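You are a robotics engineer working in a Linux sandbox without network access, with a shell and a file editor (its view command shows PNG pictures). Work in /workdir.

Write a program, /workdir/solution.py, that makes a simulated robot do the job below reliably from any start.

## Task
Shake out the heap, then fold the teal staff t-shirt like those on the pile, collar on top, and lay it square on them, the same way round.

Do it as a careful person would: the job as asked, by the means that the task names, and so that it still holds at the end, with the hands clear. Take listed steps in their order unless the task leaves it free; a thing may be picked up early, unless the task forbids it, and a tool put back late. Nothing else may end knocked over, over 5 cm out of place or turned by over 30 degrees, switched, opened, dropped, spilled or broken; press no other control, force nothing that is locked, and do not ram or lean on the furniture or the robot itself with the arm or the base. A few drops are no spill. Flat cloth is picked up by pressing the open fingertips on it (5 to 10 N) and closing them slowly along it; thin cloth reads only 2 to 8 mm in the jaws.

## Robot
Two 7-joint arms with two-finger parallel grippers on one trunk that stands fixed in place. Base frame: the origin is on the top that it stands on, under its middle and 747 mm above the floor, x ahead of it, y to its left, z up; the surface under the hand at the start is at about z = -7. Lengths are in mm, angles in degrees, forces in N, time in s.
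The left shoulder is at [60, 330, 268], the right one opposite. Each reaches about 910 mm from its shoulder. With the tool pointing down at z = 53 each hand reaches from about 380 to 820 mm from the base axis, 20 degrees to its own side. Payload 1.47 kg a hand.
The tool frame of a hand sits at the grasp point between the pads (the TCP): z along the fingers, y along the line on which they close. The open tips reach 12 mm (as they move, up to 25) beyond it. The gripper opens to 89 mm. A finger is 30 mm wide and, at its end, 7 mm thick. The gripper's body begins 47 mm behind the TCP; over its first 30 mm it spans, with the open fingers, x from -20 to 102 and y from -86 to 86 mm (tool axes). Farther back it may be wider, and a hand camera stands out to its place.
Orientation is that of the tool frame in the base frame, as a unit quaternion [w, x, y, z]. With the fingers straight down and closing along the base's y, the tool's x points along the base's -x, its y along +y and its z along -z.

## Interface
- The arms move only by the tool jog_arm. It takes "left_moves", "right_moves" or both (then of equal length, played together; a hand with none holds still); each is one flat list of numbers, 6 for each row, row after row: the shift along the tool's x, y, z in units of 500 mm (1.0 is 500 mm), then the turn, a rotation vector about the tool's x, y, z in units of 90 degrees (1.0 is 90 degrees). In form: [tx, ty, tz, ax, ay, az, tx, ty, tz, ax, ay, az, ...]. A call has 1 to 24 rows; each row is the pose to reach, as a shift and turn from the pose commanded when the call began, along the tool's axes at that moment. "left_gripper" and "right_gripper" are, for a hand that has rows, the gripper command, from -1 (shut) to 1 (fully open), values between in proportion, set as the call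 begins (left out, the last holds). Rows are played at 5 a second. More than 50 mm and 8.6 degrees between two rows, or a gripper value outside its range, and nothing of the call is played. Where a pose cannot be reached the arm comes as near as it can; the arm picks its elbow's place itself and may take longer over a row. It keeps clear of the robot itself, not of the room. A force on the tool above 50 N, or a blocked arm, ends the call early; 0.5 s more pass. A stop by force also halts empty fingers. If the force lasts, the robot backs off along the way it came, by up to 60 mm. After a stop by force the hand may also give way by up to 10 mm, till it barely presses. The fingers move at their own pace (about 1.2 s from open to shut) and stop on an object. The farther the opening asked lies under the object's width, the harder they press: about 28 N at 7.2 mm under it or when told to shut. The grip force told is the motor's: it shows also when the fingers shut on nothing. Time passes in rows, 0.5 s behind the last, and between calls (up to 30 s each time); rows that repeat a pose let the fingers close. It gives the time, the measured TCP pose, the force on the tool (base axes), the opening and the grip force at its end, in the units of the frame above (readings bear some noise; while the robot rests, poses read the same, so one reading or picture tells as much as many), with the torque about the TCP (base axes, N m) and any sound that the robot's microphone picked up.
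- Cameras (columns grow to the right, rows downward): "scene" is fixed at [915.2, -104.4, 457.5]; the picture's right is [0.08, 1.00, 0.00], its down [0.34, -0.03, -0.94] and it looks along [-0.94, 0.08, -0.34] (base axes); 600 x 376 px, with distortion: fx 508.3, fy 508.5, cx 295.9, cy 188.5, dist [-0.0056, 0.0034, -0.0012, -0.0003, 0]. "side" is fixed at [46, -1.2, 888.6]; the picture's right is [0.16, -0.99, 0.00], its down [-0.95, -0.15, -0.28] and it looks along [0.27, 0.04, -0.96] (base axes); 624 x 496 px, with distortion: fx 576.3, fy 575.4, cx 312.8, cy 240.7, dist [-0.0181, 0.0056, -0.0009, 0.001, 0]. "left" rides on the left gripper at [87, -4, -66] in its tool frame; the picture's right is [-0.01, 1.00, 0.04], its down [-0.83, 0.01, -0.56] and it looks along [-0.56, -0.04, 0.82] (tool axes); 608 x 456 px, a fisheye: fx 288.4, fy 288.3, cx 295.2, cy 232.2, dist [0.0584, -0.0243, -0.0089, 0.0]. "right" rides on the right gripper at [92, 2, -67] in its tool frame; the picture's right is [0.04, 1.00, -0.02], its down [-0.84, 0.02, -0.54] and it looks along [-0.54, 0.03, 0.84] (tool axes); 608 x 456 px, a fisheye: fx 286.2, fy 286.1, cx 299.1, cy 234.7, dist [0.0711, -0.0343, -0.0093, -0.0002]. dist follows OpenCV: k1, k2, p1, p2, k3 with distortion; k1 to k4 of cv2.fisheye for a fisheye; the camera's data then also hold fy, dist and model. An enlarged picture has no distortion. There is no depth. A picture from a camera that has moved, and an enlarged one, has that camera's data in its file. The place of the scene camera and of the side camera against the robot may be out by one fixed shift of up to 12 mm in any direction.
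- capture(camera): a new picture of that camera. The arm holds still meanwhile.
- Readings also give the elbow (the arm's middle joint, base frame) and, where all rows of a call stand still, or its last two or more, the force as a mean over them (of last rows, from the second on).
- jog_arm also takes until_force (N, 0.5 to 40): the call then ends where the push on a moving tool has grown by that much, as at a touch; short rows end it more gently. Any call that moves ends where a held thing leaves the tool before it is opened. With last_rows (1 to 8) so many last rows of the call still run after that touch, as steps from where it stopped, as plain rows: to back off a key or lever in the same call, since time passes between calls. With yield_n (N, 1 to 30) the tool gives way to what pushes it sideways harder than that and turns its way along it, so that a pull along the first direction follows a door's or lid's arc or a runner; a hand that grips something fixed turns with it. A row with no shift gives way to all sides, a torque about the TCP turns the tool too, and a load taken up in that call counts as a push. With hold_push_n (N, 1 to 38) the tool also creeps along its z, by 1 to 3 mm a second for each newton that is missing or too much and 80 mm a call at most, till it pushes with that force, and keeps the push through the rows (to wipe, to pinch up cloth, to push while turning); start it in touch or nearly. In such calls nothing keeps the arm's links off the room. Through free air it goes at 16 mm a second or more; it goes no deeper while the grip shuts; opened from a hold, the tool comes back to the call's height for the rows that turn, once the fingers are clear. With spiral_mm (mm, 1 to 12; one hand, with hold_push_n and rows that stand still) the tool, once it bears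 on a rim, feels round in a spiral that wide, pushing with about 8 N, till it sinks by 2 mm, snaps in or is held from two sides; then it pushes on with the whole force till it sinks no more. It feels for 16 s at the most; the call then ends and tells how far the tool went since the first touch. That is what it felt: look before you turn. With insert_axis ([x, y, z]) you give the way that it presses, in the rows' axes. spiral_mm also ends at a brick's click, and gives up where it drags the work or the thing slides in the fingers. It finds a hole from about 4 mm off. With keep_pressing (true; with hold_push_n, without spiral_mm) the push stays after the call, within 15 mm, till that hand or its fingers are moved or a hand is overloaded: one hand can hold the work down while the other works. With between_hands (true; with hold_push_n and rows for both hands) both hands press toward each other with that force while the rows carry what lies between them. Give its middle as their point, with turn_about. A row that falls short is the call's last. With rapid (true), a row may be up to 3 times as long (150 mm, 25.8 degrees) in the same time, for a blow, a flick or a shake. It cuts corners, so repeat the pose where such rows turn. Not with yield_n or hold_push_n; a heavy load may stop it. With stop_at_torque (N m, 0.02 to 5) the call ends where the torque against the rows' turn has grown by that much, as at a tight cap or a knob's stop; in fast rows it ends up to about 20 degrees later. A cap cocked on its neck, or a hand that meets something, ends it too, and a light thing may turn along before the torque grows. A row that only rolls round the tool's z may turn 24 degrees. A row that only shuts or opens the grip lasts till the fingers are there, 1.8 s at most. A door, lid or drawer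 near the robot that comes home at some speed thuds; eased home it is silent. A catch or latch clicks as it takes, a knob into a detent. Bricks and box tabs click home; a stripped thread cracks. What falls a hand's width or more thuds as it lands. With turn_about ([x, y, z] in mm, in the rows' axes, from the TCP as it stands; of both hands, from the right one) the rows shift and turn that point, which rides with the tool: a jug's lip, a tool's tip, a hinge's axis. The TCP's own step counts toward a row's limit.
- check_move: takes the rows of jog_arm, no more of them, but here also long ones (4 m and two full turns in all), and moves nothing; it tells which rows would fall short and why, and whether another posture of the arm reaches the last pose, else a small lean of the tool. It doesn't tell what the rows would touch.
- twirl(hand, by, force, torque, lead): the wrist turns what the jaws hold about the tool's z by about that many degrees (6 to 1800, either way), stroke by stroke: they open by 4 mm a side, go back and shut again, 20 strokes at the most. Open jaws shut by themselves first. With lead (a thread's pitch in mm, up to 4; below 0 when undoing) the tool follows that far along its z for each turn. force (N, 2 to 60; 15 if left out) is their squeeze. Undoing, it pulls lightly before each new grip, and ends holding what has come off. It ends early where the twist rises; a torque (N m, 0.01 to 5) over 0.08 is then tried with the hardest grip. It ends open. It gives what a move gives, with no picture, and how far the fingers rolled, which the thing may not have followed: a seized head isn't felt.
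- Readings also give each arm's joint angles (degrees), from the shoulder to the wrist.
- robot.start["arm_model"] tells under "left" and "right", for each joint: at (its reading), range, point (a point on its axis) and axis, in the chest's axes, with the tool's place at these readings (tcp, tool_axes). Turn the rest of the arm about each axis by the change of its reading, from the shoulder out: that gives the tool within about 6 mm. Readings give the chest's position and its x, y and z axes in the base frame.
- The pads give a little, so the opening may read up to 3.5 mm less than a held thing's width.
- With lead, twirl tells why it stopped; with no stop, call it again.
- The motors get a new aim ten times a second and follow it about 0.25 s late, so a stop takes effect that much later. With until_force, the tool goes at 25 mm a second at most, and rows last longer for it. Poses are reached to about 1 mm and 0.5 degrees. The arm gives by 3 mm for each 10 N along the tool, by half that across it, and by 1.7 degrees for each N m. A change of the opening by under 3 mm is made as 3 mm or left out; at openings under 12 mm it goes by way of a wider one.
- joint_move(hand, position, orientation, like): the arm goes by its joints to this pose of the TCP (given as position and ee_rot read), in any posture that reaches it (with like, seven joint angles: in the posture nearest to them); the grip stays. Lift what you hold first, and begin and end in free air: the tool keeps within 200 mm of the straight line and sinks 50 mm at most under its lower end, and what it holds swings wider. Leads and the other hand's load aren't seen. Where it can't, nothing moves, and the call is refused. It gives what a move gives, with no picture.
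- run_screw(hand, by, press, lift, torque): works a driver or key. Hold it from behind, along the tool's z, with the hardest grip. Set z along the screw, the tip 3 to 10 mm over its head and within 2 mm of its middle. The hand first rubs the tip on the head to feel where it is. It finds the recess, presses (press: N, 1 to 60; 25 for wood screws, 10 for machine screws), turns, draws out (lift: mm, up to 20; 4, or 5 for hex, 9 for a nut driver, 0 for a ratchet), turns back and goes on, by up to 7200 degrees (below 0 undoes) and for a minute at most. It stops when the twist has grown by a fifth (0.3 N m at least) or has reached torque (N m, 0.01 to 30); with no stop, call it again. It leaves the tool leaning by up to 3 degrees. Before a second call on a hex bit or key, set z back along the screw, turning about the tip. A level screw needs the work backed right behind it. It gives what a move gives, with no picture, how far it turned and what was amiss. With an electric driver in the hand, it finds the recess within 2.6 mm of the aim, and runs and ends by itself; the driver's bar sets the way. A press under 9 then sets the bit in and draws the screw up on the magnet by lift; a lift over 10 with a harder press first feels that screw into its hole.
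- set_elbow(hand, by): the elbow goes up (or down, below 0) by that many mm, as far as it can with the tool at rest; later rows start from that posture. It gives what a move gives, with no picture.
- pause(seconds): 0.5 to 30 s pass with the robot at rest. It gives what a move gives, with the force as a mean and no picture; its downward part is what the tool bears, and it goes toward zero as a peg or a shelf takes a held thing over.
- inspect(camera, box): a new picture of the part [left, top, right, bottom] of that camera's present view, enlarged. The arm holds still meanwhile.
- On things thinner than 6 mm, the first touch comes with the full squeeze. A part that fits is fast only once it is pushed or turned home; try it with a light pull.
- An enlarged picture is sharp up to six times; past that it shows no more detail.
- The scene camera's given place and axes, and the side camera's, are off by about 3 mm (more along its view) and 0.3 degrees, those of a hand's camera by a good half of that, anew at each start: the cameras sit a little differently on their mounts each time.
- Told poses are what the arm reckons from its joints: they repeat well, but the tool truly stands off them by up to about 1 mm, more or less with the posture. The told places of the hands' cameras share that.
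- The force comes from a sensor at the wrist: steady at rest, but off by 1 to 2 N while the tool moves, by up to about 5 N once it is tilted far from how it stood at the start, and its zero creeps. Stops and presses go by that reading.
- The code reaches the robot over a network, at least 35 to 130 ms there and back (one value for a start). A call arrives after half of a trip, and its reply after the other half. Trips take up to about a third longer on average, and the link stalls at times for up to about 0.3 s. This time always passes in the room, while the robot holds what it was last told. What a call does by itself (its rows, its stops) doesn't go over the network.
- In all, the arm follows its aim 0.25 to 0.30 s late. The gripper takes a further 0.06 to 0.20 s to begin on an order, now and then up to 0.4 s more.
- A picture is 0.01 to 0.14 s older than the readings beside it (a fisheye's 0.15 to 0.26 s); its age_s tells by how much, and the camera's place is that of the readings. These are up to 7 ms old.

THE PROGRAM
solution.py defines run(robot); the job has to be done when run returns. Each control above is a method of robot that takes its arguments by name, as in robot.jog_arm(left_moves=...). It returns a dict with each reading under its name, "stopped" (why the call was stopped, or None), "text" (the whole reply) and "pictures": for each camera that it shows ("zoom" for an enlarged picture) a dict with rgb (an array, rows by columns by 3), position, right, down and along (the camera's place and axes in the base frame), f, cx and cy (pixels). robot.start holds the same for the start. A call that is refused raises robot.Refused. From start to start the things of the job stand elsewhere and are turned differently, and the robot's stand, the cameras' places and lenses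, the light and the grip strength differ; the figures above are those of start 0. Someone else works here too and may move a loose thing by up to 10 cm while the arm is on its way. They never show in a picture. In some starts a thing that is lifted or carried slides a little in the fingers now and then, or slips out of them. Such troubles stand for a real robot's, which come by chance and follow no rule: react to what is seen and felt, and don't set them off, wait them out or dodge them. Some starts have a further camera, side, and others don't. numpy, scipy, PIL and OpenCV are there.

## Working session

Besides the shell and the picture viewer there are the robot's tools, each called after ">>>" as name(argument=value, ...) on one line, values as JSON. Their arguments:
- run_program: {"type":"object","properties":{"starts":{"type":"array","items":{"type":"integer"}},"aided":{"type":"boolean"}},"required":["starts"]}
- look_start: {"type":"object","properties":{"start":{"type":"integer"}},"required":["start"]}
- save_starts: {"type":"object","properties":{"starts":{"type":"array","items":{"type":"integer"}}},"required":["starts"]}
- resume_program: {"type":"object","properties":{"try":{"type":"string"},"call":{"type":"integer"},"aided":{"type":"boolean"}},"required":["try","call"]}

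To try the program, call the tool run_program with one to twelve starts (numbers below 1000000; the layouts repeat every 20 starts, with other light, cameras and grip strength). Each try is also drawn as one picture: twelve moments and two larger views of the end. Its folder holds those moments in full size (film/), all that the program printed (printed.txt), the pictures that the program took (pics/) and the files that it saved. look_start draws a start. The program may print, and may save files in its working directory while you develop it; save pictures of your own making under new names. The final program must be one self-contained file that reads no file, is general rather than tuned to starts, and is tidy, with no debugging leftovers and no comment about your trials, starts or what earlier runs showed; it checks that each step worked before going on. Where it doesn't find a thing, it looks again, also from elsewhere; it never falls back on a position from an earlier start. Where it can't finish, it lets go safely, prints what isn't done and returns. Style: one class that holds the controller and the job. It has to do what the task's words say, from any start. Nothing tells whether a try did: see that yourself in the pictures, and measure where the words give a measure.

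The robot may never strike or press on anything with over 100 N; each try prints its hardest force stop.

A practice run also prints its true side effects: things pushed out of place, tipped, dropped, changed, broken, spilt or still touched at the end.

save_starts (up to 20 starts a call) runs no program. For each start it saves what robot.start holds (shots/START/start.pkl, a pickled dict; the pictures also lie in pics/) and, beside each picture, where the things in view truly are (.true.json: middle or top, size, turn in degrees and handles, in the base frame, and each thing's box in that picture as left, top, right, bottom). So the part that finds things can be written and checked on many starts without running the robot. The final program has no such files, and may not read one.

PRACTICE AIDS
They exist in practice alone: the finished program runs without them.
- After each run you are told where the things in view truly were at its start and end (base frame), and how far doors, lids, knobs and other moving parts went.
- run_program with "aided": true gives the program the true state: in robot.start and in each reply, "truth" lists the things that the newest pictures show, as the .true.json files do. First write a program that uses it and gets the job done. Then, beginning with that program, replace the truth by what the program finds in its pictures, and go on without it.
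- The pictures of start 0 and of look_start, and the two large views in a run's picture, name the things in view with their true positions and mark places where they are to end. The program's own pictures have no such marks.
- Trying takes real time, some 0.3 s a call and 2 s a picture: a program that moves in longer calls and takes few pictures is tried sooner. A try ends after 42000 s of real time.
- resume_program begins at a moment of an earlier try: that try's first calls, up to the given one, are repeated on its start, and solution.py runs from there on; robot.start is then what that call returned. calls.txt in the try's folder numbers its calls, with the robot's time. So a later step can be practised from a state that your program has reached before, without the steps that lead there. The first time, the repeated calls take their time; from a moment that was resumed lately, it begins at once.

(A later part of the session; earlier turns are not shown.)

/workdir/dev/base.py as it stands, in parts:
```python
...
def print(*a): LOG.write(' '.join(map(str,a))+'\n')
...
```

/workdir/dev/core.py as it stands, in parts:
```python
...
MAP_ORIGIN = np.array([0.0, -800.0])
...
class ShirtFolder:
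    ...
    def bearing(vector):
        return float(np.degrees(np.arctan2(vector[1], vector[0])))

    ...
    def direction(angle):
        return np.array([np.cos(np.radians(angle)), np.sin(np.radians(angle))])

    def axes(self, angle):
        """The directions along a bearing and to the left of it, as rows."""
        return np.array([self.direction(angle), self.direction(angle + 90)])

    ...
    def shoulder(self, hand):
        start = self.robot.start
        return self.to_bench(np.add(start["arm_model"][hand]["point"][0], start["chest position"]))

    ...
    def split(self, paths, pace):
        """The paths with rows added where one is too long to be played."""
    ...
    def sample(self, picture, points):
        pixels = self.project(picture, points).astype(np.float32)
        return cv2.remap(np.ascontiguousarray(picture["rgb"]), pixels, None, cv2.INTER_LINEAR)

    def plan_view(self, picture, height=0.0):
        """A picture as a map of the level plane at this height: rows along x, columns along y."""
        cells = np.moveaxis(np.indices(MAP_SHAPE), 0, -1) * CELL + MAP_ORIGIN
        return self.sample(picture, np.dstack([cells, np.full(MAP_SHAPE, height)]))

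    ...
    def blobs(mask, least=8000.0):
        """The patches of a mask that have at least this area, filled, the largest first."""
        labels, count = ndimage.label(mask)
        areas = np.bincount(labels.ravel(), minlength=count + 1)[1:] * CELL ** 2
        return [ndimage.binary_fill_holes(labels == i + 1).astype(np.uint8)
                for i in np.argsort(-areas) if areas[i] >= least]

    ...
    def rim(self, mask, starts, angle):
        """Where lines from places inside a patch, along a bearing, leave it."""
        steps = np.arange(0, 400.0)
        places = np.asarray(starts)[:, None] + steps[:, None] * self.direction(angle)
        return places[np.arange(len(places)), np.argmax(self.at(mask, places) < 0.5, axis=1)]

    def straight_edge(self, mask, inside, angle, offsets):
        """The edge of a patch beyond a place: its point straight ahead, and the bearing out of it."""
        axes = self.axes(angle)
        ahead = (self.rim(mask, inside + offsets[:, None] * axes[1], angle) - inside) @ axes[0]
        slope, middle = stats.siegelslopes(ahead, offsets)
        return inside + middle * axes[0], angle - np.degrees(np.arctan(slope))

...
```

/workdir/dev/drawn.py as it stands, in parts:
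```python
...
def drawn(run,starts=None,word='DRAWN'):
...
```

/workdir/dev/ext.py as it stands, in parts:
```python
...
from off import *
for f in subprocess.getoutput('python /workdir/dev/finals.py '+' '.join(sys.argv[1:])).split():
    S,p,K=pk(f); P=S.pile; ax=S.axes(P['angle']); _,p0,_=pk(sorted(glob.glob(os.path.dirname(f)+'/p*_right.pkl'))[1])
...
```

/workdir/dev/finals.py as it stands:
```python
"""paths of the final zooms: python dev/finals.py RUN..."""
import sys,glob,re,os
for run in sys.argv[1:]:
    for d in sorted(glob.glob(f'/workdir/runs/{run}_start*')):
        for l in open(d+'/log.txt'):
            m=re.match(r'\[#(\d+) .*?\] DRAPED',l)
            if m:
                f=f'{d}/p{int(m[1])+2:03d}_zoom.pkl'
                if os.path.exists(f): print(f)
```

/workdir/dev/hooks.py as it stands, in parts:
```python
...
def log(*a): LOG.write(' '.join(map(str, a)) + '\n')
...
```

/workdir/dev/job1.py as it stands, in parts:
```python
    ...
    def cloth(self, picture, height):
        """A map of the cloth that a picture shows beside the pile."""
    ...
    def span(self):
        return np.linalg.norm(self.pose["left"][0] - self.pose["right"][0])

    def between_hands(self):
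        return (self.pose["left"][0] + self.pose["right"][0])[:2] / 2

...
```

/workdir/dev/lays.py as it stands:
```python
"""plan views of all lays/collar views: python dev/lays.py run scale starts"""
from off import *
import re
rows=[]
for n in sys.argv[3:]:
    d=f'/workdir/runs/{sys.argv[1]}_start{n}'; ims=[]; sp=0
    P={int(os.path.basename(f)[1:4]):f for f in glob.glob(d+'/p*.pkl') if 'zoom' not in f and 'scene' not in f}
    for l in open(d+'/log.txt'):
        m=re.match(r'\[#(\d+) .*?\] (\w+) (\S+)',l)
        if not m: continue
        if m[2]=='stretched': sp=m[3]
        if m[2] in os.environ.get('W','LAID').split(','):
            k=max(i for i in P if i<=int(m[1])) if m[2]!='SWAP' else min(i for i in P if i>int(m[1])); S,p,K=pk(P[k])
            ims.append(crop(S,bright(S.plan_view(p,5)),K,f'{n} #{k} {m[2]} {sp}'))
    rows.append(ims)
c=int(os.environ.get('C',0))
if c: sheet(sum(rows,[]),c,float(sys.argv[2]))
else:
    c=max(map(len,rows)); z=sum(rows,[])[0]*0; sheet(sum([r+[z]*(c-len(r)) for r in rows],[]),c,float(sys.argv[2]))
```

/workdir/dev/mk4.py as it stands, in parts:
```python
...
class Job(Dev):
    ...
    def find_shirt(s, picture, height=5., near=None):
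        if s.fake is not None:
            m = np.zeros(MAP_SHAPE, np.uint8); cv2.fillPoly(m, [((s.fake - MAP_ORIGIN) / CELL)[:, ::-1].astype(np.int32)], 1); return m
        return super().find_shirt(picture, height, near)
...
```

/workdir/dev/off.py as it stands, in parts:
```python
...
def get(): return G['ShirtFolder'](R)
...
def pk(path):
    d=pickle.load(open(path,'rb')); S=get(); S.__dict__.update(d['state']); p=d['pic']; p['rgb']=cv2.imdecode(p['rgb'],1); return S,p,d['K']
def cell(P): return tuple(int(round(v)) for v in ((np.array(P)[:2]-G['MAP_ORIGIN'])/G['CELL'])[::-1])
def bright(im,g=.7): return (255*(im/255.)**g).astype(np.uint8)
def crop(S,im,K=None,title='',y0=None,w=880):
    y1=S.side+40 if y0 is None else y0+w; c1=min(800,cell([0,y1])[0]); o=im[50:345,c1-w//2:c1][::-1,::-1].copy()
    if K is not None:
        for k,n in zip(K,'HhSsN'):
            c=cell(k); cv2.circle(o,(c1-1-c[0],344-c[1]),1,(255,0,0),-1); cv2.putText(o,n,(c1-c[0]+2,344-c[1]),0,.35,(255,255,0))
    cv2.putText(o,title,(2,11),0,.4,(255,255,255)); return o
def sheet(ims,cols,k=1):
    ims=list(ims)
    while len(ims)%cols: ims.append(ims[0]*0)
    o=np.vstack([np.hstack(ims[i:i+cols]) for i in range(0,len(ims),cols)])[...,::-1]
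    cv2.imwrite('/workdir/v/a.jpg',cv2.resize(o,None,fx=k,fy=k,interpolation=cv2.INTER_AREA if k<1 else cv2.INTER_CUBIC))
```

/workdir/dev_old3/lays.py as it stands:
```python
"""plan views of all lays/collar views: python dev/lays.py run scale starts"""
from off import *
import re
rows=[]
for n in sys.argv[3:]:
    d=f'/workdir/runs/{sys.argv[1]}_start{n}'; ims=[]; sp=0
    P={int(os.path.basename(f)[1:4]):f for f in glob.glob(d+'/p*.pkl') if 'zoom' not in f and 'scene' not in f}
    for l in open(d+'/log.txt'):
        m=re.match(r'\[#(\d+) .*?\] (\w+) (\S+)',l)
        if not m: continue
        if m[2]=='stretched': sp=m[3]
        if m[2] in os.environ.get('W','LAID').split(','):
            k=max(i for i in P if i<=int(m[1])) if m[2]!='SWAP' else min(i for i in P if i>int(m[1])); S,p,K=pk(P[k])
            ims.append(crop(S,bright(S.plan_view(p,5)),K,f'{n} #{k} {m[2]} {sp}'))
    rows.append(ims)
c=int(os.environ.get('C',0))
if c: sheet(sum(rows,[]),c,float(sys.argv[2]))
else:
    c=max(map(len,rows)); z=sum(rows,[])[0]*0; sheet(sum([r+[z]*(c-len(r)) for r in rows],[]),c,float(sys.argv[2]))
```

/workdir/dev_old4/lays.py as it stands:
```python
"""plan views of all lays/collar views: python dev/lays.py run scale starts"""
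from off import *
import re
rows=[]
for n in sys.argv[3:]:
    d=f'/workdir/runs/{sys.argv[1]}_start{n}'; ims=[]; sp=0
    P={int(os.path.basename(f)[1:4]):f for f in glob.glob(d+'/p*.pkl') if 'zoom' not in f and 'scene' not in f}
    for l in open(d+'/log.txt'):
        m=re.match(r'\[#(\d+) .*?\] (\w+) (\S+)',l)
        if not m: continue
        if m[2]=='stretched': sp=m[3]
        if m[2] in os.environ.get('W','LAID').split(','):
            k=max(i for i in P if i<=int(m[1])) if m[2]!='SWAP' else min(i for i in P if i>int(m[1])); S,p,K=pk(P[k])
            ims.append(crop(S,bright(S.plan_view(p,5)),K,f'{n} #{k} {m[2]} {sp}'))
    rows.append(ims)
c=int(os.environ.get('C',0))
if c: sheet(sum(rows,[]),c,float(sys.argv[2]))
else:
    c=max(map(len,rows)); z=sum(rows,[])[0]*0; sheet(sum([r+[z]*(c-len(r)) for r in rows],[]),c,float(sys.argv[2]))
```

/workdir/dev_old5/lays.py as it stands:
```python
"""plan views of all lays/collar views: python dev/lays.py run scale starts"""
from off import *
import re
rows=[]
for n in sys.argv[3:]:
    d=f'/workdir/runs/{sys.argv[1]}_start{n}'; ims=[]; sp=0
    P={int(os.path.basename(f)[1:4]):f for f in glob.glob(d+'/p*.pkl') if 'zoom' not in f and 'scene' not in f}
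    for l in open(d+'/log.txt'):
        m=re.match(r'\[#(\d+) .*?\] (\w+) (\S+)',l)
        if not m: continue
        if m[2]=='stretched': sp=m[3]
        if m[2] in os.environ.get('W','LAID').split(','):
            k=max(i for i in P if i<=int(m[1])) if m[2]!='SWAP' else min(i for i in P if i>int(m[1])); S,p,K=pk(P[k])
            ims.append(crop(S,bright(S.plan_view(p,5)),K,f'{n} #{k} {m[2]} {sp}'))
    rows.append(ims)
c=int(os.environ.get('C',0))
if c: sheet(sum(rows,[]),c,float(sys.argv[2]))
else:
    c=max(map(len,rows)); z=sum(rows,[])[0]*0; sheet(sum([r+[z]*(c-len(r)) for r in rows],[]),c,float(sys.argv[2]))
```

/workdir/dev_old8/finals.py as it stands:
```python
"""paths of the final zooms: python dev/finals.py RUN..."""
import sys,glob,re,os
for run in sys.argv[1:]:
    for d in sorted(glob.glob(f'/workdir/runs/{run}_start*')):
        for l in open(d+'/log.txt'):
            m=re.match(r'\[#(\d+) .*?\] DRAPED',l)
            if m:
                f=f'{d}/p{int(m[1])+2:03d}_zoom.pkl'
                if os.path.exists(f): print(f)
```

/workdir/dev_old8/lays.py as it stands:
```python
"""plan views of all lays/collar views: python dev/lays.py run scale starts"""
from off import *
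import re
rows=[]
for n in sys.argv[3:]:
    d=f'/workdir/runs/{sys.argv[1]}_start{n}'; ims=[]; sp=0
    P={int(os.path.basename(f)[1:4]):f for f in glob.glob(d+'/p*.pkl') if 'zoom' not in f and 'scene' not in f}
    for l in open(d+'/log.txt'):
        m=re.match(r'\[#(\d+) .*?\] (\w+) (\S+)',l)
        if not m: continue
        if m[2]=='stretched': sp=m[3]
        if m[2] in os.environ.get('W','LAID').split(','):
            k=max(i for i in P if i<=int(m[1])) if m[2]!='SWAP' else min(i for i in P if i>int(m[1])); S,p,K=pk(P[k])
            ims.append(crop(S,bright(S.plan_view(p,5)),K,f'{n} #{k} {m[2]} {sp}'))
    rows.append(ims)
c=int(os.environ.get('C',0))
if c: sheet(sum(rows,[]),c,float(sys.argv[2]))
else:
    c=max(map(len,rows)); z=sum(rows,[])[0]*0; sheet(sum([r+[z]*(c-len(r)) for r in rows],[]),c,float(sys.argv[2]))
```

View /workdir/v/a.jpg

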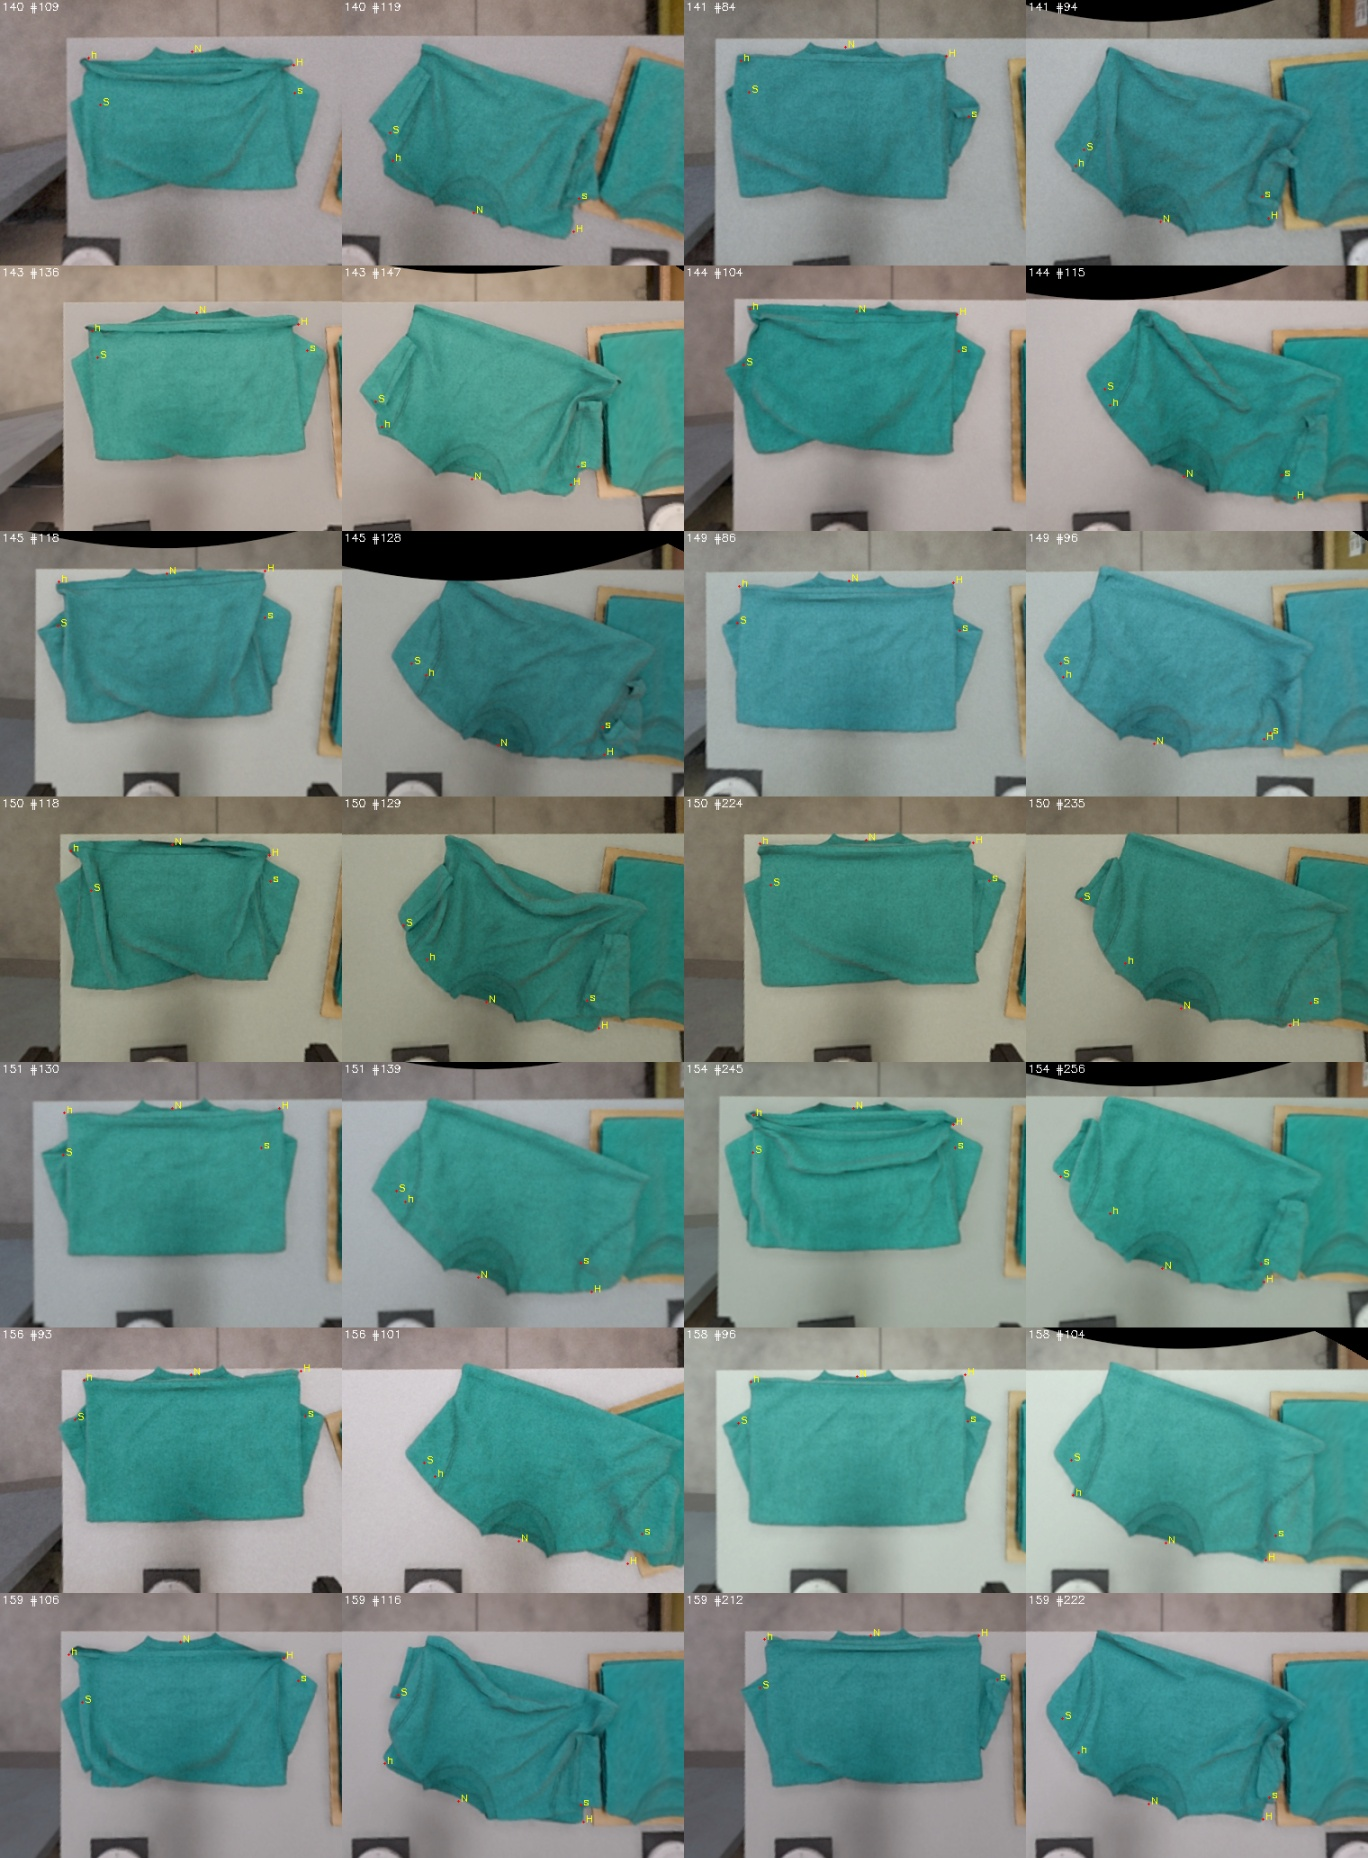

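```bash
cd /workdir && cat > dev/near.py <<'EOF'
"""near edges of finished folds, enlarged: python dev/near.py cols pkl..."""
from off import *
ims=[]
for f in sys.argv[2:]:
    S,p,K=pk(f); P=S.pile; ax=S.axes(P['angle'])
    u,v=np.meshgrid(np.arange(-70,-215,-.55),np.arange(165,-165,-.55),indexing='ij'); X=P['middle']+np.dstack([u,v])@ax
    im=bright(S.sample(p,np.dstack([X,u*0+52])))
    for k,n in zip(K,'HhSsN'):
        c=(k[:2]-P['middle'])@ax.T; c=(int((165-c[1])/.55),int((-70-c[0])/.55)); cv2.circle(im,c,2,(255,255,0),-1); cv2.putText(im,n,c,0,.45,(255,255,0))
    cv2.putText(im,f[-28:-4],(2,12),0,.45,(255,0,0)); ims.append(im)
sheet(ims,int(sys.argv[1]),float(os.environ.get('K',1)))
EOF
K=0.85 python dev/near.py 3 $(python dev/finals.py 021 020)
```

```text
(no output)
```

View /workdir/v/a.jpg

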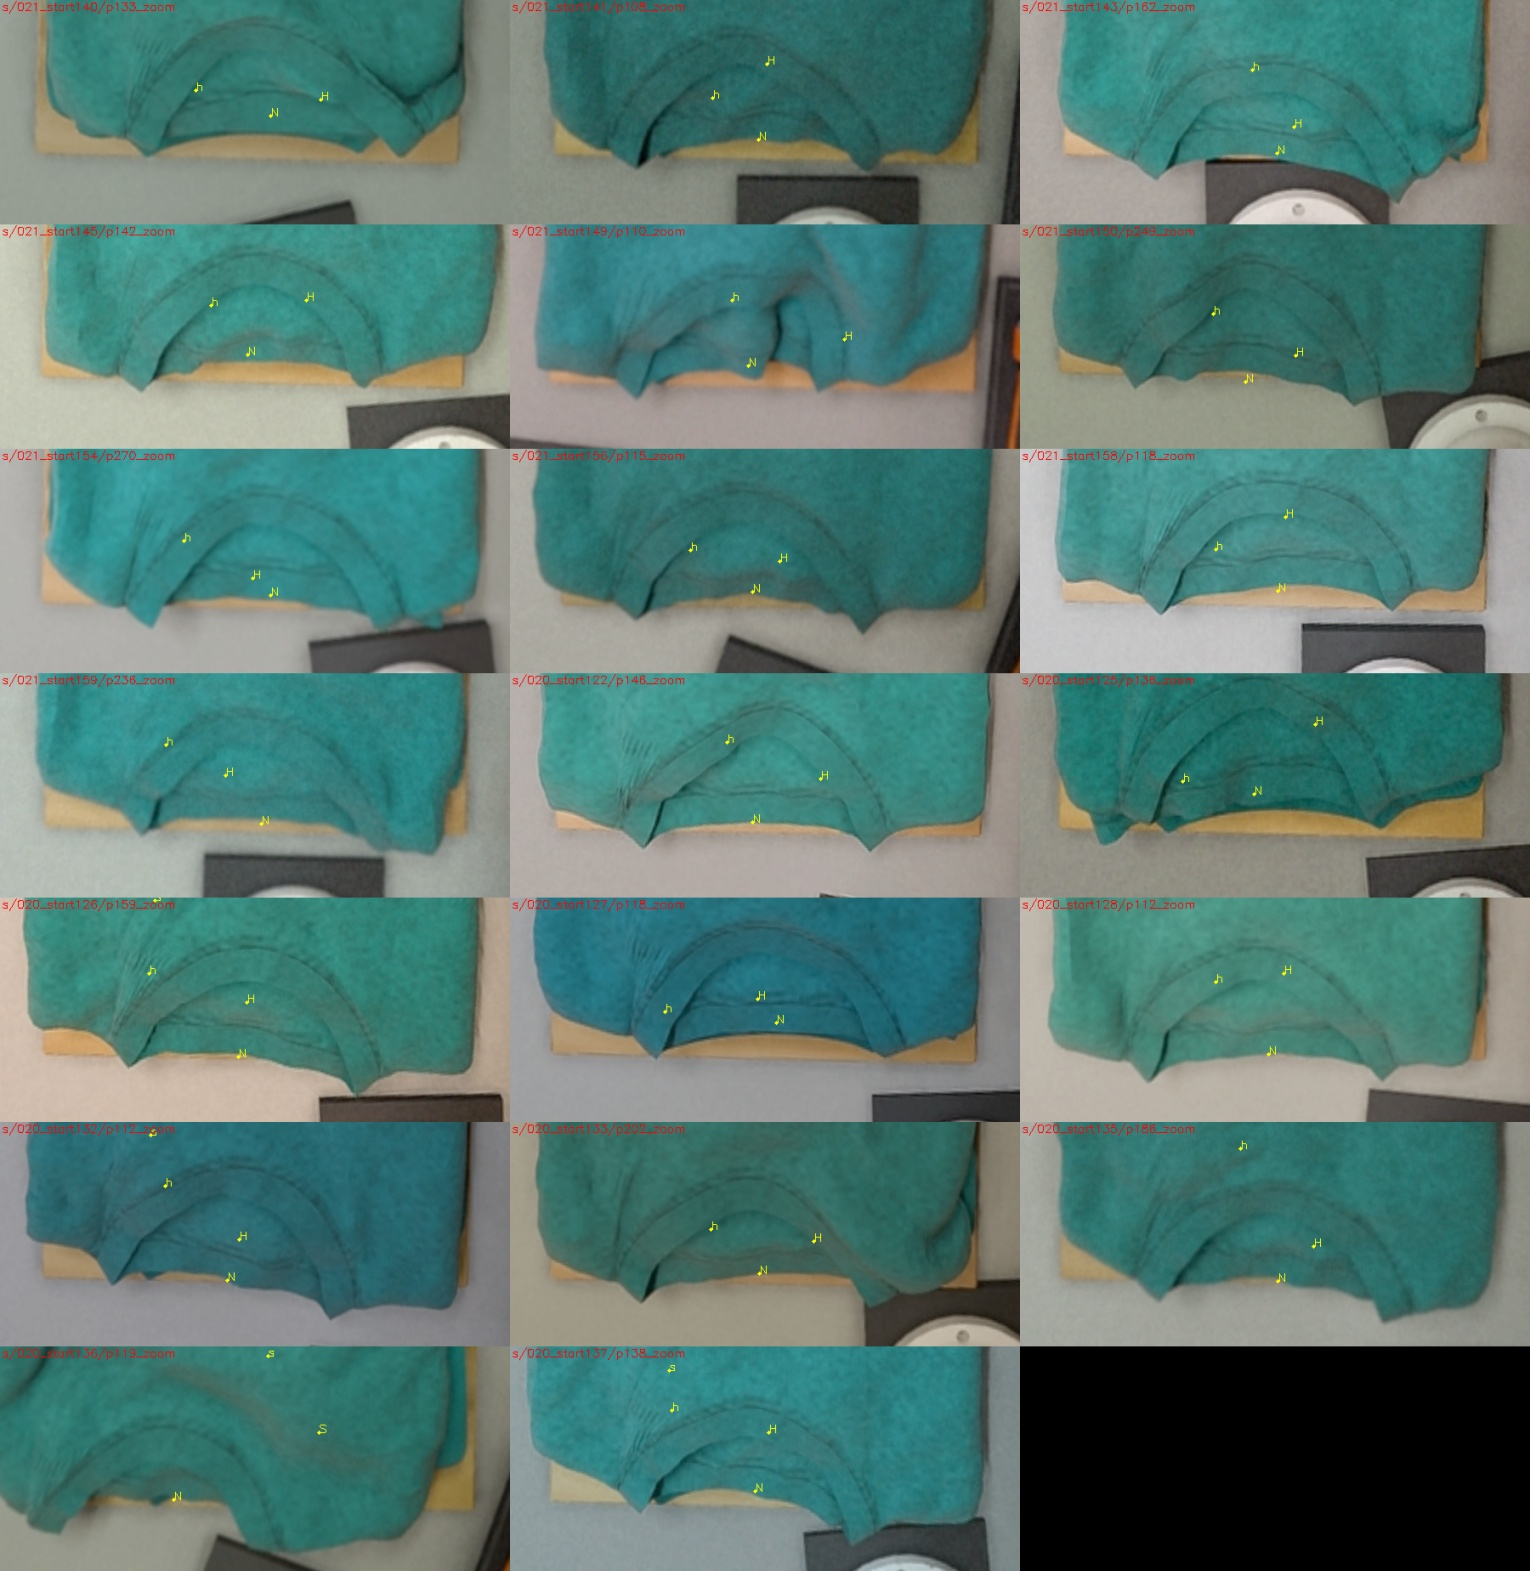

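```bash
cd /workdir && cat dev/drawn.py dev/raw.py; cat > /tmp/c.py <<'EOF'
import sys; sys.path.insert(0,'/workdir/dev')
from drawn import *
ims=[]
for name,S,p,K in drawn('021',[],'CLOTH'):
    ims.append((name,S,p,K))
out=[]
for name,S,p,K in ims:
    st,n=name.split(' #'); fs=[f for f in sorted(glob.glob(f'/workdir/runs/021_start{st}/p*_right.pkl')) if int(os.path.basename(f)[1:4])<=int(n)]
    S,p,K=pk(fs[-1]); im=cv2.resize(bright(p['rgb']),None,fx=.62,fy=.62,interpolation=cv2.INTER_AREA); cv2.putText(im,name,(2,12),0,.45,(255,255,0)); out.append(im)
    o=np.argsort(-K[:2,1]); print(name,'span',round(S.span()),'corners rel hands',(K[o[0]]-S.pose['left'][0]).round(),(K[o[1]]-S.pose['right'][0]).round(),'H-H',round(np.linalg.norm(K[0]-K[1])),'tool z',(S.pose['left'][1][:,2]*100).round(),(S.pose['right'][1][:,2]*100).round(), 'neck-mid', round(K[4,1]-S.between_hands()[1]))
sheet(out,4)
EOF
python /tmp/c.py
```

```text
from off import *
import re
def drawn(run,starts=None,word='DRAWN'):
    for d in sorted(glob.glob(f'/workdir/runs/{run}_start*')):
        n=d.split('start')[1]
        if starts and n not in starts: continue
        P={int(os.path.basename(f)[1:4]):f for f in glob.glob(d+'/p*.pkl') if 'zoom' not in f and 'scene' not in f}
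        for l in open(d+'/log.txt'):
            m=re.match(r'\[#(\d+) .*?\] (\w+) (\S+)',l)
            if m and m[2]==word:
                k=max(i for i in P if i<=int(m[1])); yield (f'{n} #{k}',)+pk(P[k])
if __name__=='__main__':
    ims=[]
    for name,S,p,K in drawn(sys.argv[1],sys.argv[3:]):
        v=S.plan_view(p,4); m=S.teal(v); im=bright(v); cv2.drawContours(im,cv2.findContours(m,cv2.RETR_LIST,cv2.CHAIN_APPROX_NONE)[0],-1,(255,0,0),1)
        ims.append(crop(S,im,K,name))
    sheet(ims,6,float(sys.argv[2]))
"""raw saved pictures: python dev/raw.py cols width files"""
from off import *
from mont import mont
ims=[]
for f in sys.argv[3:]:
    S,p,K=pk(f); im=bright(p['rgb'])[...,::-1].copy(); cv2.putText(im,f.replace('runs/','')[:-4],(2,14),0,.55,(0,255,255)); ims.append(im)
mont(ims,int(sys.argv[1]),int(sys.argv[2]),'/workdir/v/a.jpg')
140 #104 span 468 corners rel hands [4. 7. 4.] [ -8. -17. -17.] H-H 494 tool z [-71.  12. -69.] [-33. -26. -91.] neck-mid 35
141 #79 span 462 corners rel hands [ -4.   6. -22.] [ -0. -12. -19.] H-H 480 tool z [-25. -17. -95.] [  -0.   -0. -100.] neck-mid 32
143 #131 span 466 corners rel hands [-3. -3. -4.] [ -3. -21. -11.] H-H 485 tool z [-47. -12. -87.] [-14. -22. -97.] neck-mid 14
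144 #99 span 479 corners rel hands [-1.  6. -1.] [ -1. -10. -24.] H-H 495 tool z [-31. -25. -92.] [  -0.   -0. -100.] neck-mid 48
145 #113 span 457 corners rel hands [-2.  6. -9.] [ 0. -8. -7.] H-H 471 tool z [-30. -27. -92.] [  -0.   -0. -100.] neck-mid 25
149 #79 span 464 corners rel hands [-13.  24. -16.] [ -3. -24.  -7.] H-H 512 tool z [-61.  15. -78.] [-31. -25. -92.] neck-mid 16
150 #113 span 425 corners rel hands [-17.   4. -39.] [ -1. -17. -26.] H-H 447 tool z [-33. -23. -92.] [  -0.   -0. -100.] neck-mid 42
150 #219 span 438 corners rel hands [  1.  15. -24.] [ -2. -20. -19.] H-H 473 tool z [-32. -16. -93.] [  -0.   -0. -100.] neck-mid 27
151 #125 span 437 corners rel hands [  0.  18. -25.] [  5. -27. -12.] H-H 483 tool z [-32. -23. -92.] [  -0.   -0. -100.] neck-mid 11
154 #240 span 471 corners rel hands [ -1. -12.  -2.] [ -0. -14. -23.] H-H 474 tool z [-25. -19. -95.] [  -0.   -0. -100.] neck-mid 19
156 #88 span 443 corners rel hands [ -1.  15. -22.] [  1. -28. -13.] H-H 487 tool z [-31. -17. -93.] [  -0.   -0. -100.] neck-mid 19
158 #91 span 450 corners rel hands [ -8.  18. -28.] [ 10. -27. -20.] H-H 495 tool z [-37. -26. -89.] [  -0.   -0. -100.] neck-mid 4
159 #101 span 475 corners rel hands [ -8.   9. -12.] [ -4. -11. -21.] H-H 495 tool z [-56. -14. -82.] [-14. -18. -97.] neck-mid 49
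159 #207 span 450 corners rel hands [-11.  19. -22.] [ -0. -25. -12.] H-H 494 tool z [-56. -14. -81.] [ -9. -14. -99.] neck-mid 24
```

View /workdir/v/a.jpg

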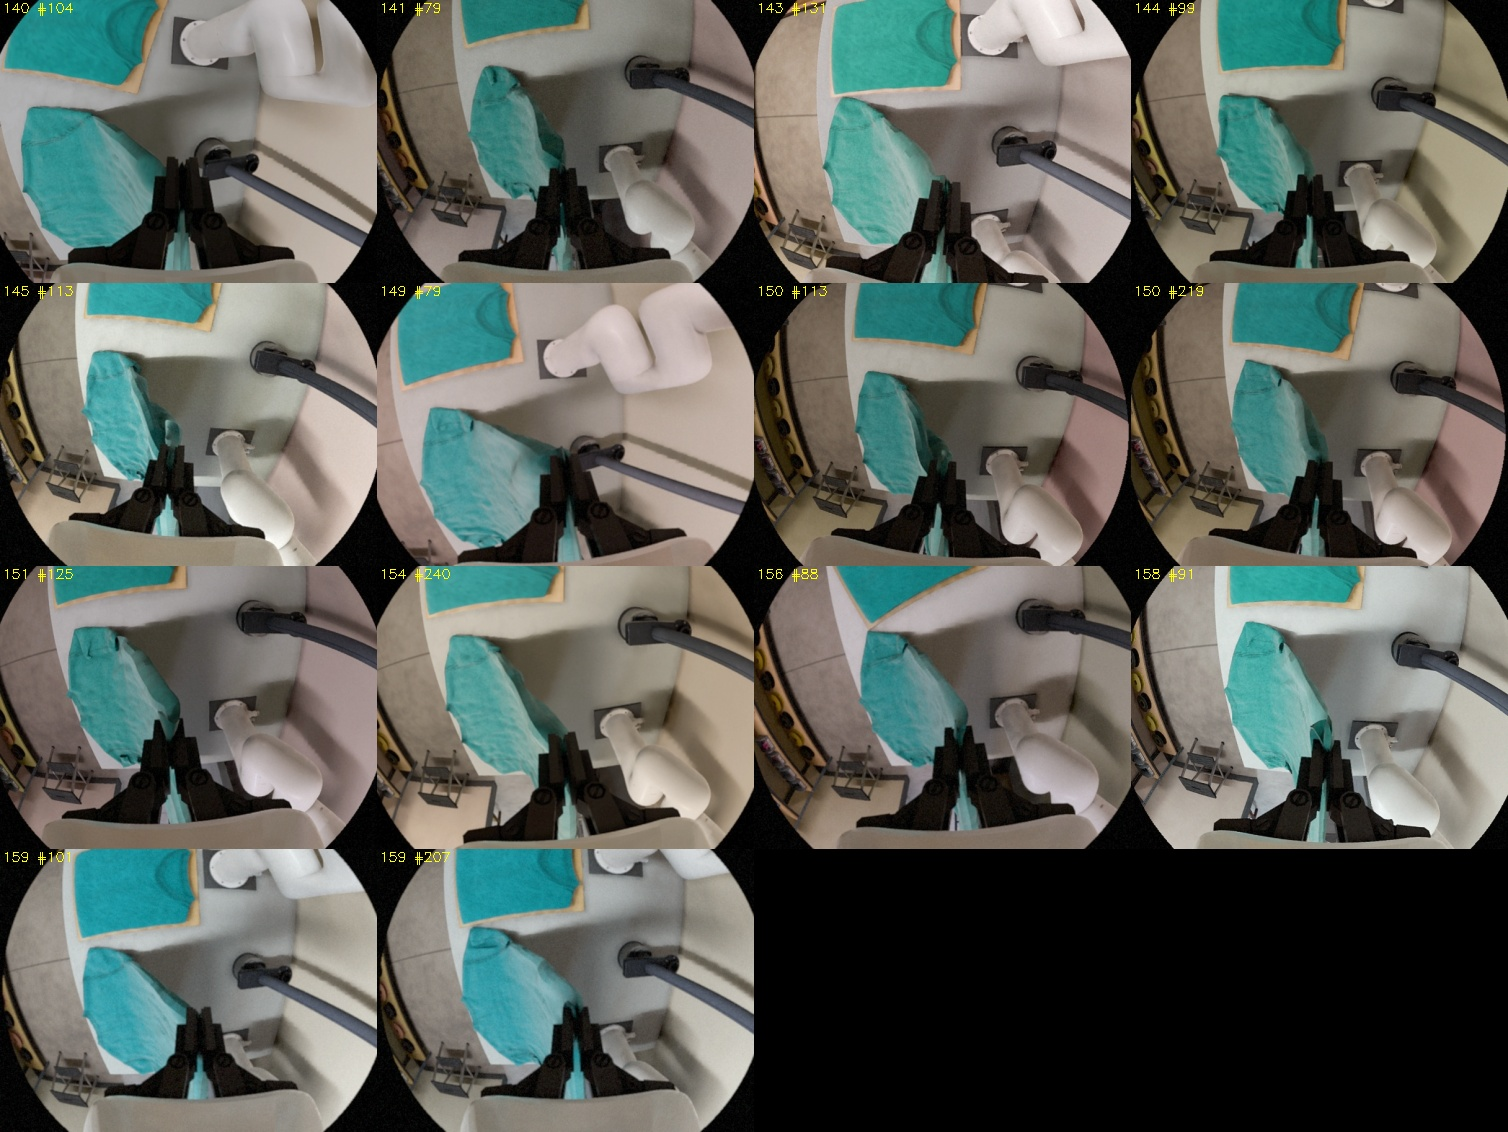

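```bash
cd /workdir && cat > /tmp/c.py <<'EOF'
import sys; sys.path.insert(0,'/workdir/dev')
from drawn import *
import inspect
out=[]
def fit(S,mask):
    CELL=2.;MAP_ORIGIN=G['MAP_ORIGIN']
    ends = CELL * (mask * np.arange(len(mask))[:, None]).max(axis=0)
    offsets, fits = np.arange(-140.0, 141, 4), []
    for half in (58, 66, 74, 82):
        beside = np.abs(offsets) - half
        shapes = np.c_[np.ones_like(offsets), offsets, np.interp(beside, [-82, -25, 0, 20], [0, 0.2, 1, 0]), np.minimum(20 - beside, 0)]
        for y in S.between_hands()[1] + np.arange(-88, 89, 4):
            edge = ends[((y + offsets - MAP_ORIGIN[1]) / CELL).astype(int)]
            f = np.linalg.lstsq(shapes, edge, rcond=None)[0]
            fits.append((np.abs(shapes @ f - edge).mean(), y, *f))
    return min(fits)
for run in ('021','020'):
  for name,S,p,K in drawn(run,[],'CLOTH'):
    st,n=name.split(' #')
    v=S.plan_view(p,4); m=S.blobs(S.cloth(p,4))[0]; f=fit(S,m)
    a=S.bearing(S.pose['left'][0]-S.pose['right'][0])-90
    print(name,'hands angle',round(a,1),'shoulder turn',round(-np.degrees(f[3]),1),'neck-mid',round(K[4,1]-S.between_hands()[1]),'seen',round(f[1]-S.between_hands()[1]),'S',((K[2:4]-K[4]).round()).tolist())
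    im=bright(v)
    for h in('left','right'): cv2.circle(im,cell(S.pose[h][0]),3,(255,0,255),-1)
    if run=='021': out.append(crop(S,im,K,name,y0=S.between_hands()[1]-380,w=800)[:240])
sheet(out,4,.95)
EOF
python /tmp/c.py
```

```text
140 #104 hands angle 0.0 shoulder turn 2.4 neck-mid 35 seen 40 S [[-117.0, 202.0, -1.0], [-80.0, -229.0, -1.0]]
141 #79 hands angle 0.0 shoulder turn 3.4 neck-mid 32 seen 40 S [[-105.0, 209.0, 16.0], [-130.0, -281.0, 20.0]]
143 #131 hands angle 0.0 shoulder turn 0.8 neck-mid 14 seen 20 S [[-103.0, 221.0, 1.0], [-72.0, -244.0, 0.0]]
144 #99 hands angle 0.0 shoulder turn 6.2 neck-mid 48 seen 56 S [[-117.0, 244.0, 17.0], [-62.0, -233.0, -4.0]]
145 #113 hands angle 0.0 shoulder turn 3.8 neck-mid 25 seen 36 S [[-115.0, 239.0, 19.0], [-82.0, -219.0, 3.0]]
149 #79 hands angle -0.3 shoulder turn -2.7 neck-mid 16 seen 16 S [[-104.0, 243.0, 8.0], [-103.0, -251.0, 17.0]]
150 #113 hands angle 0.0 shoulder turn 1.6 neck-mid 42 seen 44 S [[-102.0, 180.0, -1.0], [-73.0, -219.0, -1.0]]
150 #219 hands angle -0.0 shoulder turn 2.9 neck-mid 27 seen 24 S [[-101.0, 213.0, -1.0], [-77.0, -274.0, 11.0]]
151 #125 hands angle 0.0 shoulder turn 2.2 neck-mid 11 seen 8 S [[-111.0, 240.0, 11.0], [-87.0, -201.0, 13.0]]
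154 #240 hands angle 0.0 shoulder turn 2.2 neck-mid 19 seen 28 S [[-104.0, 218.0, 0.0], [-74.0, -229.0, 0.0]]
156 #88 hands angle -0.0 shoulder turn 0.6 neck-mid 19 seen 16 S [[-103.0, 255.0, 19.0], [-90.0, -255.0, 13.0]]
158 #91 hands angle -0.2 shoulder turn 0.5 neck-mid 4 seen 4 S [[-105.0, 264.0, 7.0], [-100.0, -245.0, 12.0]]
159 #101 hands angle 0.0 shoulder turn 6.5 neck-mid 49 seen 52 S [[-135.0, 218.0, -1.0], [-64.0, -262.0, -1.0]]
159 #207 hands angle -0.0 shoulder turn 3.8 neck-mid 24 seen 24 S [[-117.0, 245.0, 10.0], [-82.0, -280.0, 13.0]]
122 #117 hands angle 0.3 shoulder turn 0.3 neck-mid 11 seen 8 S [[-112.0, 244.0, 16.0], [-87.0, -236.0, 12.0]]
125 #105 hands angle 0.0 shoulder turn 7.2 neck-mid 50 seen 52 S [[-135.0, 270.0, 14.0], [-63.0, -238.0, -3.0]]
126 #128 hands angle -0.0 shoulder turn 3.1 neck-mid 18 seen 20 S [[-118.0, 240.0, 14.0], [-76.0, -234.0, 0.0]]
127 #88 hands angle 0.0 shoulder turn 3.9 neck-mid 26 seen 36 S [[-112.0, 224.0, -3.0], [-76.0, -212.0, 4.0]]
128 #82 hands angle 0.0 shoulder turn 0.8 neck-mid 5 seen 12 S [[-105.0, 267.0, 18.0], [-136.0, -295.0, 23.0]]
132 #85 hands angle -0.0 shoulder turn 4.1 neck-mid 28 seen 28 S [[-108.0, 229.0, 8.0], [-99.0, -346.0, -4.0]]
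133 #171 hands angle 0.0 shoulder turn 4.6 neck-mid 27 seen 36 S [[-125.0, 233.0, 0.0], [-73.0, -209.0, 3.0]]
135 #157 hands angle 0.0 shoulder turn 6.5 neck-mid 39 seen 56 S [[-123.0, 201.0, -6.0], [-61.0, -263.0, -1.0]]
136 #86 hands angle -0.0 shoulder turn 4.6 neck-mid 49 seen 60 S [[-100.0, 193.0, 15.0], [-81.0, -340.0, 5.0]]
137 #107 hands angle 0.0 shoulder turn 5.7 neck-mid 27 seen 32 S [[-118.0, 264.0, 14.0], [-82.0, -264.0, 18.0]]
```

View /workdir/v/a.jpg

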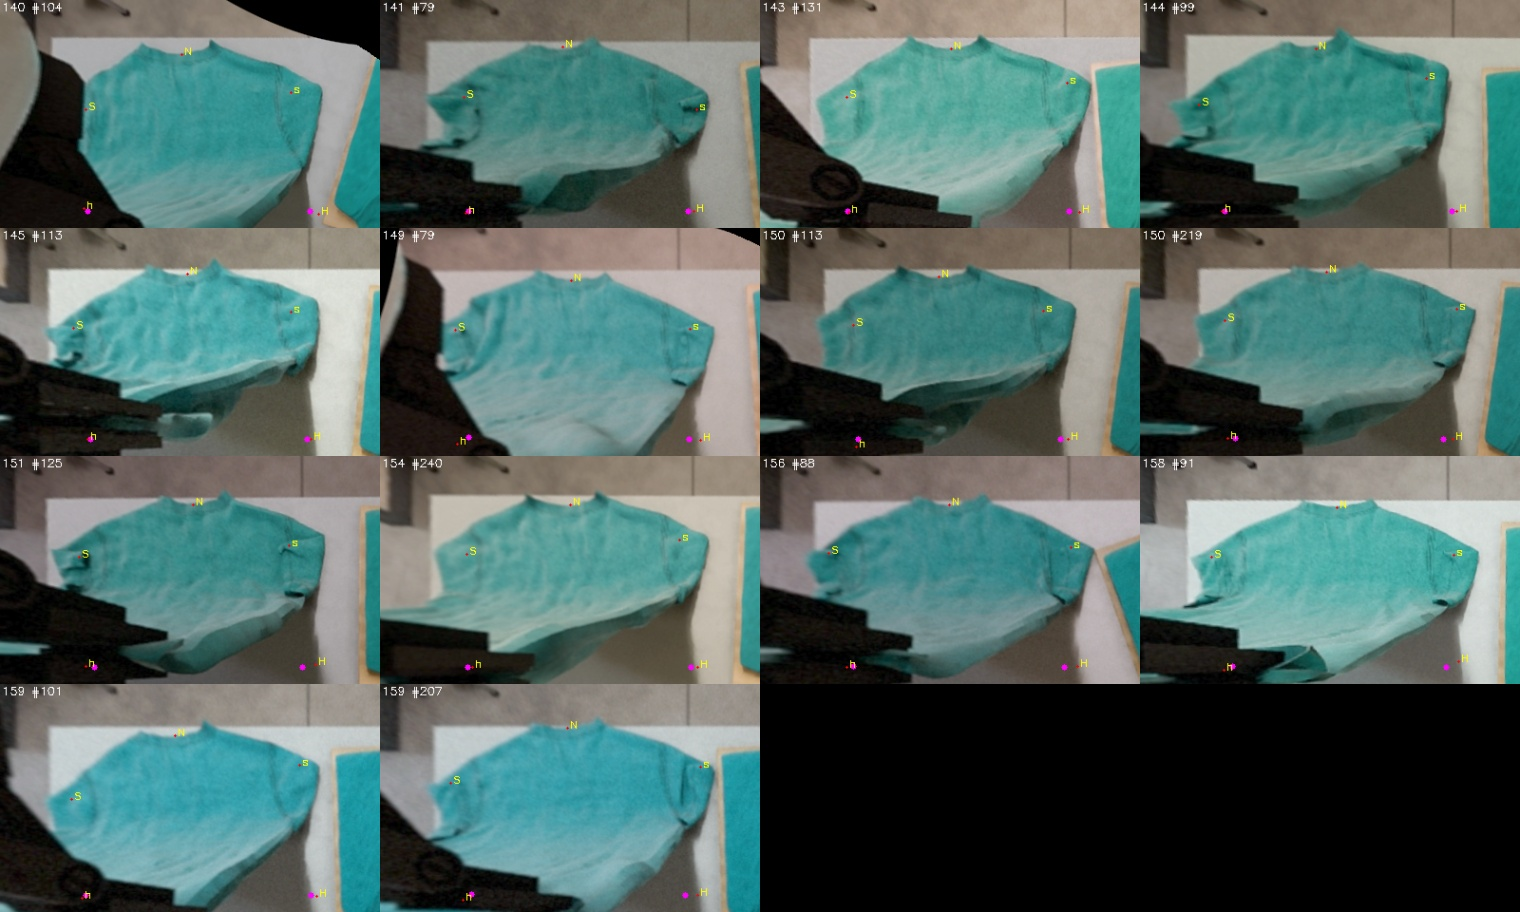

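```bash
cd /workdir && cat > dev/tl.py <<'EOF'
"""measures of take_side: python dev/tl.py RUN..."""
from drawn import *
for run in sys.argv[1:]:
  W={}
  for name,S,p,K in drawn(run,[],'TURNED'):
    st=name.split()[0]; W.setdefault(st,re.findall(r'HALVED \[(\d+)\. (\d+)',open(f'/workdir/runs/{run}_start{st}/log.txt').read())); L,width=map(int,W[st].pop(0))
    axes=S.axes(-20); x,sh=min(S.front-45,555),S.shoulder('right')
    end=np.array([x,min(sh[1]+np.sqrt(700**2-(x-sh[0])**2),S.inner+290)])+np.array([10,-S.pile['width']/2])@axes; crease=end+axes[0]*20; c0=crease
    mask=S.find_shirt(p,14); crease,angle=S.straight_edge(mask,crease-S.direction(-20)*120,-20,np.arange(60.,181,10)); axes=S.axes(angle)
    starts=crease+axes[1]*120-np.arange(20.,45,5)[:,None]*axes[0]; crease=crease+axes[1]*(np.median((S.rim(mask,starts,angle+90)-crease)@axes[1])-width/2)
    starts=crease-axes[0]*200+np.linspace(-40,40,9)[:,None]*axes[1]; length=np.median((crease-S.rim(S.find_shirt(p),starts,angle+180))@axes[0])
    print(name,'L',L,'W',width,'angle',round(angle,1),'T',round(length),'pile',round(S.pile['length']),'crease off',((crease-c0)@S.axes(-20).T).round(),'true neck',((K[4,:2]-crease)@axes.T).round() if K is not None else '')
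EOF
python dev/tl.py 021 020; grep -B1 -A3 "TIMEOUT" runs/021_start144/log.txt | cut -c1-400
```

```text
140 #119 L 322 W 467 angle -20.0 T 319 pile 338 crease off [-18. -27.] true neck [-315.    2.]
141 #94 L 338 W 473 angle -22.3 T 317 pile 336 crease off [-39. -21.] true neck [-315.  -16.]
143 #147 L 327 W 470 angle -15.9 T 343 pile 339 crease off [ 6. -4.] true neck [-343.    6.]
144 #115 L 323 W 462 angle -30.4 T 293 pile 337 crease off [-46. -20.] true neck [-284.  -44.]
145 #128 L 320 W 457 angle -23.6 T 322 pile 335 crease off [-27.  -6.] true neck [-316.  -23.]
149 #96 L 329 W 490 angle -19.6 T 338 pile 337 crease off [  4. -15.] true neck [-340.    2.]
150 #129 L 316 W 460 angle -35.5 T 294 pile 336 crease off [-58.  -2.] true neck [-269.  -53.]
150 #235 L 328 W 478 angle -18.7 T 338 pile 336 crease off [ 4. -2.] true neck [-341.    0.]
151 #139 L 330 W 483 angle -17.3 T 354 pile 335 crease off [5. 0.] true neck [-354.   19.]
154 #256 L 310 W 475 angle -17.1 T 345 pile 334 crease off [17.  6.] true neck [-341.    4.]
156 #101 L 328 W 485 angle -17.9 T 345 pile 338 crease off [ 3. -2.] true neck [-345.    7.]
158 #104 L 329 W 483 angle -19.5 T 341 pile 338 crease off [ 2. -2.] true neck [-342.   -7.]
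159 #116 L 319 W 461 angle -36.7 T 284 pile 336 crease off [-61. -28.] true neck [-275.  -41.]
159 #222 L 331 W 473 angle -17.1 T 341 pile 336 crease off [ 6. -1.] true neck [-343.   15.]
122 #131 L 331 W 484 angle -21.3 T 338 pile 339 crease off [  2. -20.] true neck [-339.   -8.]
125 #121 L 320 W 456 angle -29.0 T 298 pile 338 crease off [-45. -30.] true neck [-294.  -29.]
126 #144 L 335 W 465 angle -20.0 T 343 pile 338 crease off [-11.  -2.] true neck [-344.    5.]
127 #104 L 318 W 461 angle -22.0 T 316 pile 339 crease off [-17.   2.] true neck [-307.  -21.]
128 #97 L 333 W 481 angle -20.0 T 344 pile 336 crease off [ 2. -4.] true neck [-344.  -12.]
132 #98 L 336 W 474 angle -16.4 T 355 pile 338 crease off [-6. -9.] true neck [-349.   29.]
133 #187 L 326 W 445 angle -20.0 T 336 pile 338 crease off [ 1. -1.] true neck [-341.  -10.]
135 #172 L 316 W 475 angle -17.9 T 344 pile 337 crease off [11. -6.] true neck [-342.   11.]
136 #101 L 306 W 494 angle -20.0 T 336 pile 338 crease off [-14. -24.] true neck [-335.  -15.]
137 #123 L 338 W 468 angle -14.3 T 350 pile 338 crease off [4. 1.] true neck [-344.   30.]
[#209 9249s t=436] pinched L[536,410,26] F[-0.6,-0.5,6.6] o4.3 R[441,113,27] F[-0.3,-0.2,7.4] o7.2
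[#209 9249s t=436] TIMEOUT x L[536,410,26] F[-0.6,-0.5,6.6] o4.3 R[441,113,27] F[-0.3,-0.2,7.4] o7.2
  STOP stopped in row 7 (left hand): the held thing left the tool; the commanded pose is now the measured one
[('run', 1301), ('job', 1307), ('put_down', 1179), ('regroup', 1168), ('move', 322), ('play', 233)]
[#211 9309s t=441] Trouble('stopped in row 7 (left hand): the held thing left the tool; the commanded pose is now the measured one') L[449,265,483] F[-0.1,0.6,-0.4] o0.7 R[441,113,28] F[0.2,-0.1,-0.2] o60.0
```

```bash
cd /workdir && head -1 runs/021_start154/log.txt; W=COLLAR,LAID C=4 python dev/lays.py 021 0.85 154 144
```

```text
[#8 18s t=17] PILEMOVED [-3.  0.] 0.0 L[450,265,488] F[-0.1,0.1,-1.0] o88.9 R[450,-216,490] F[0.4,-0.2,-0.6] o88.9
```

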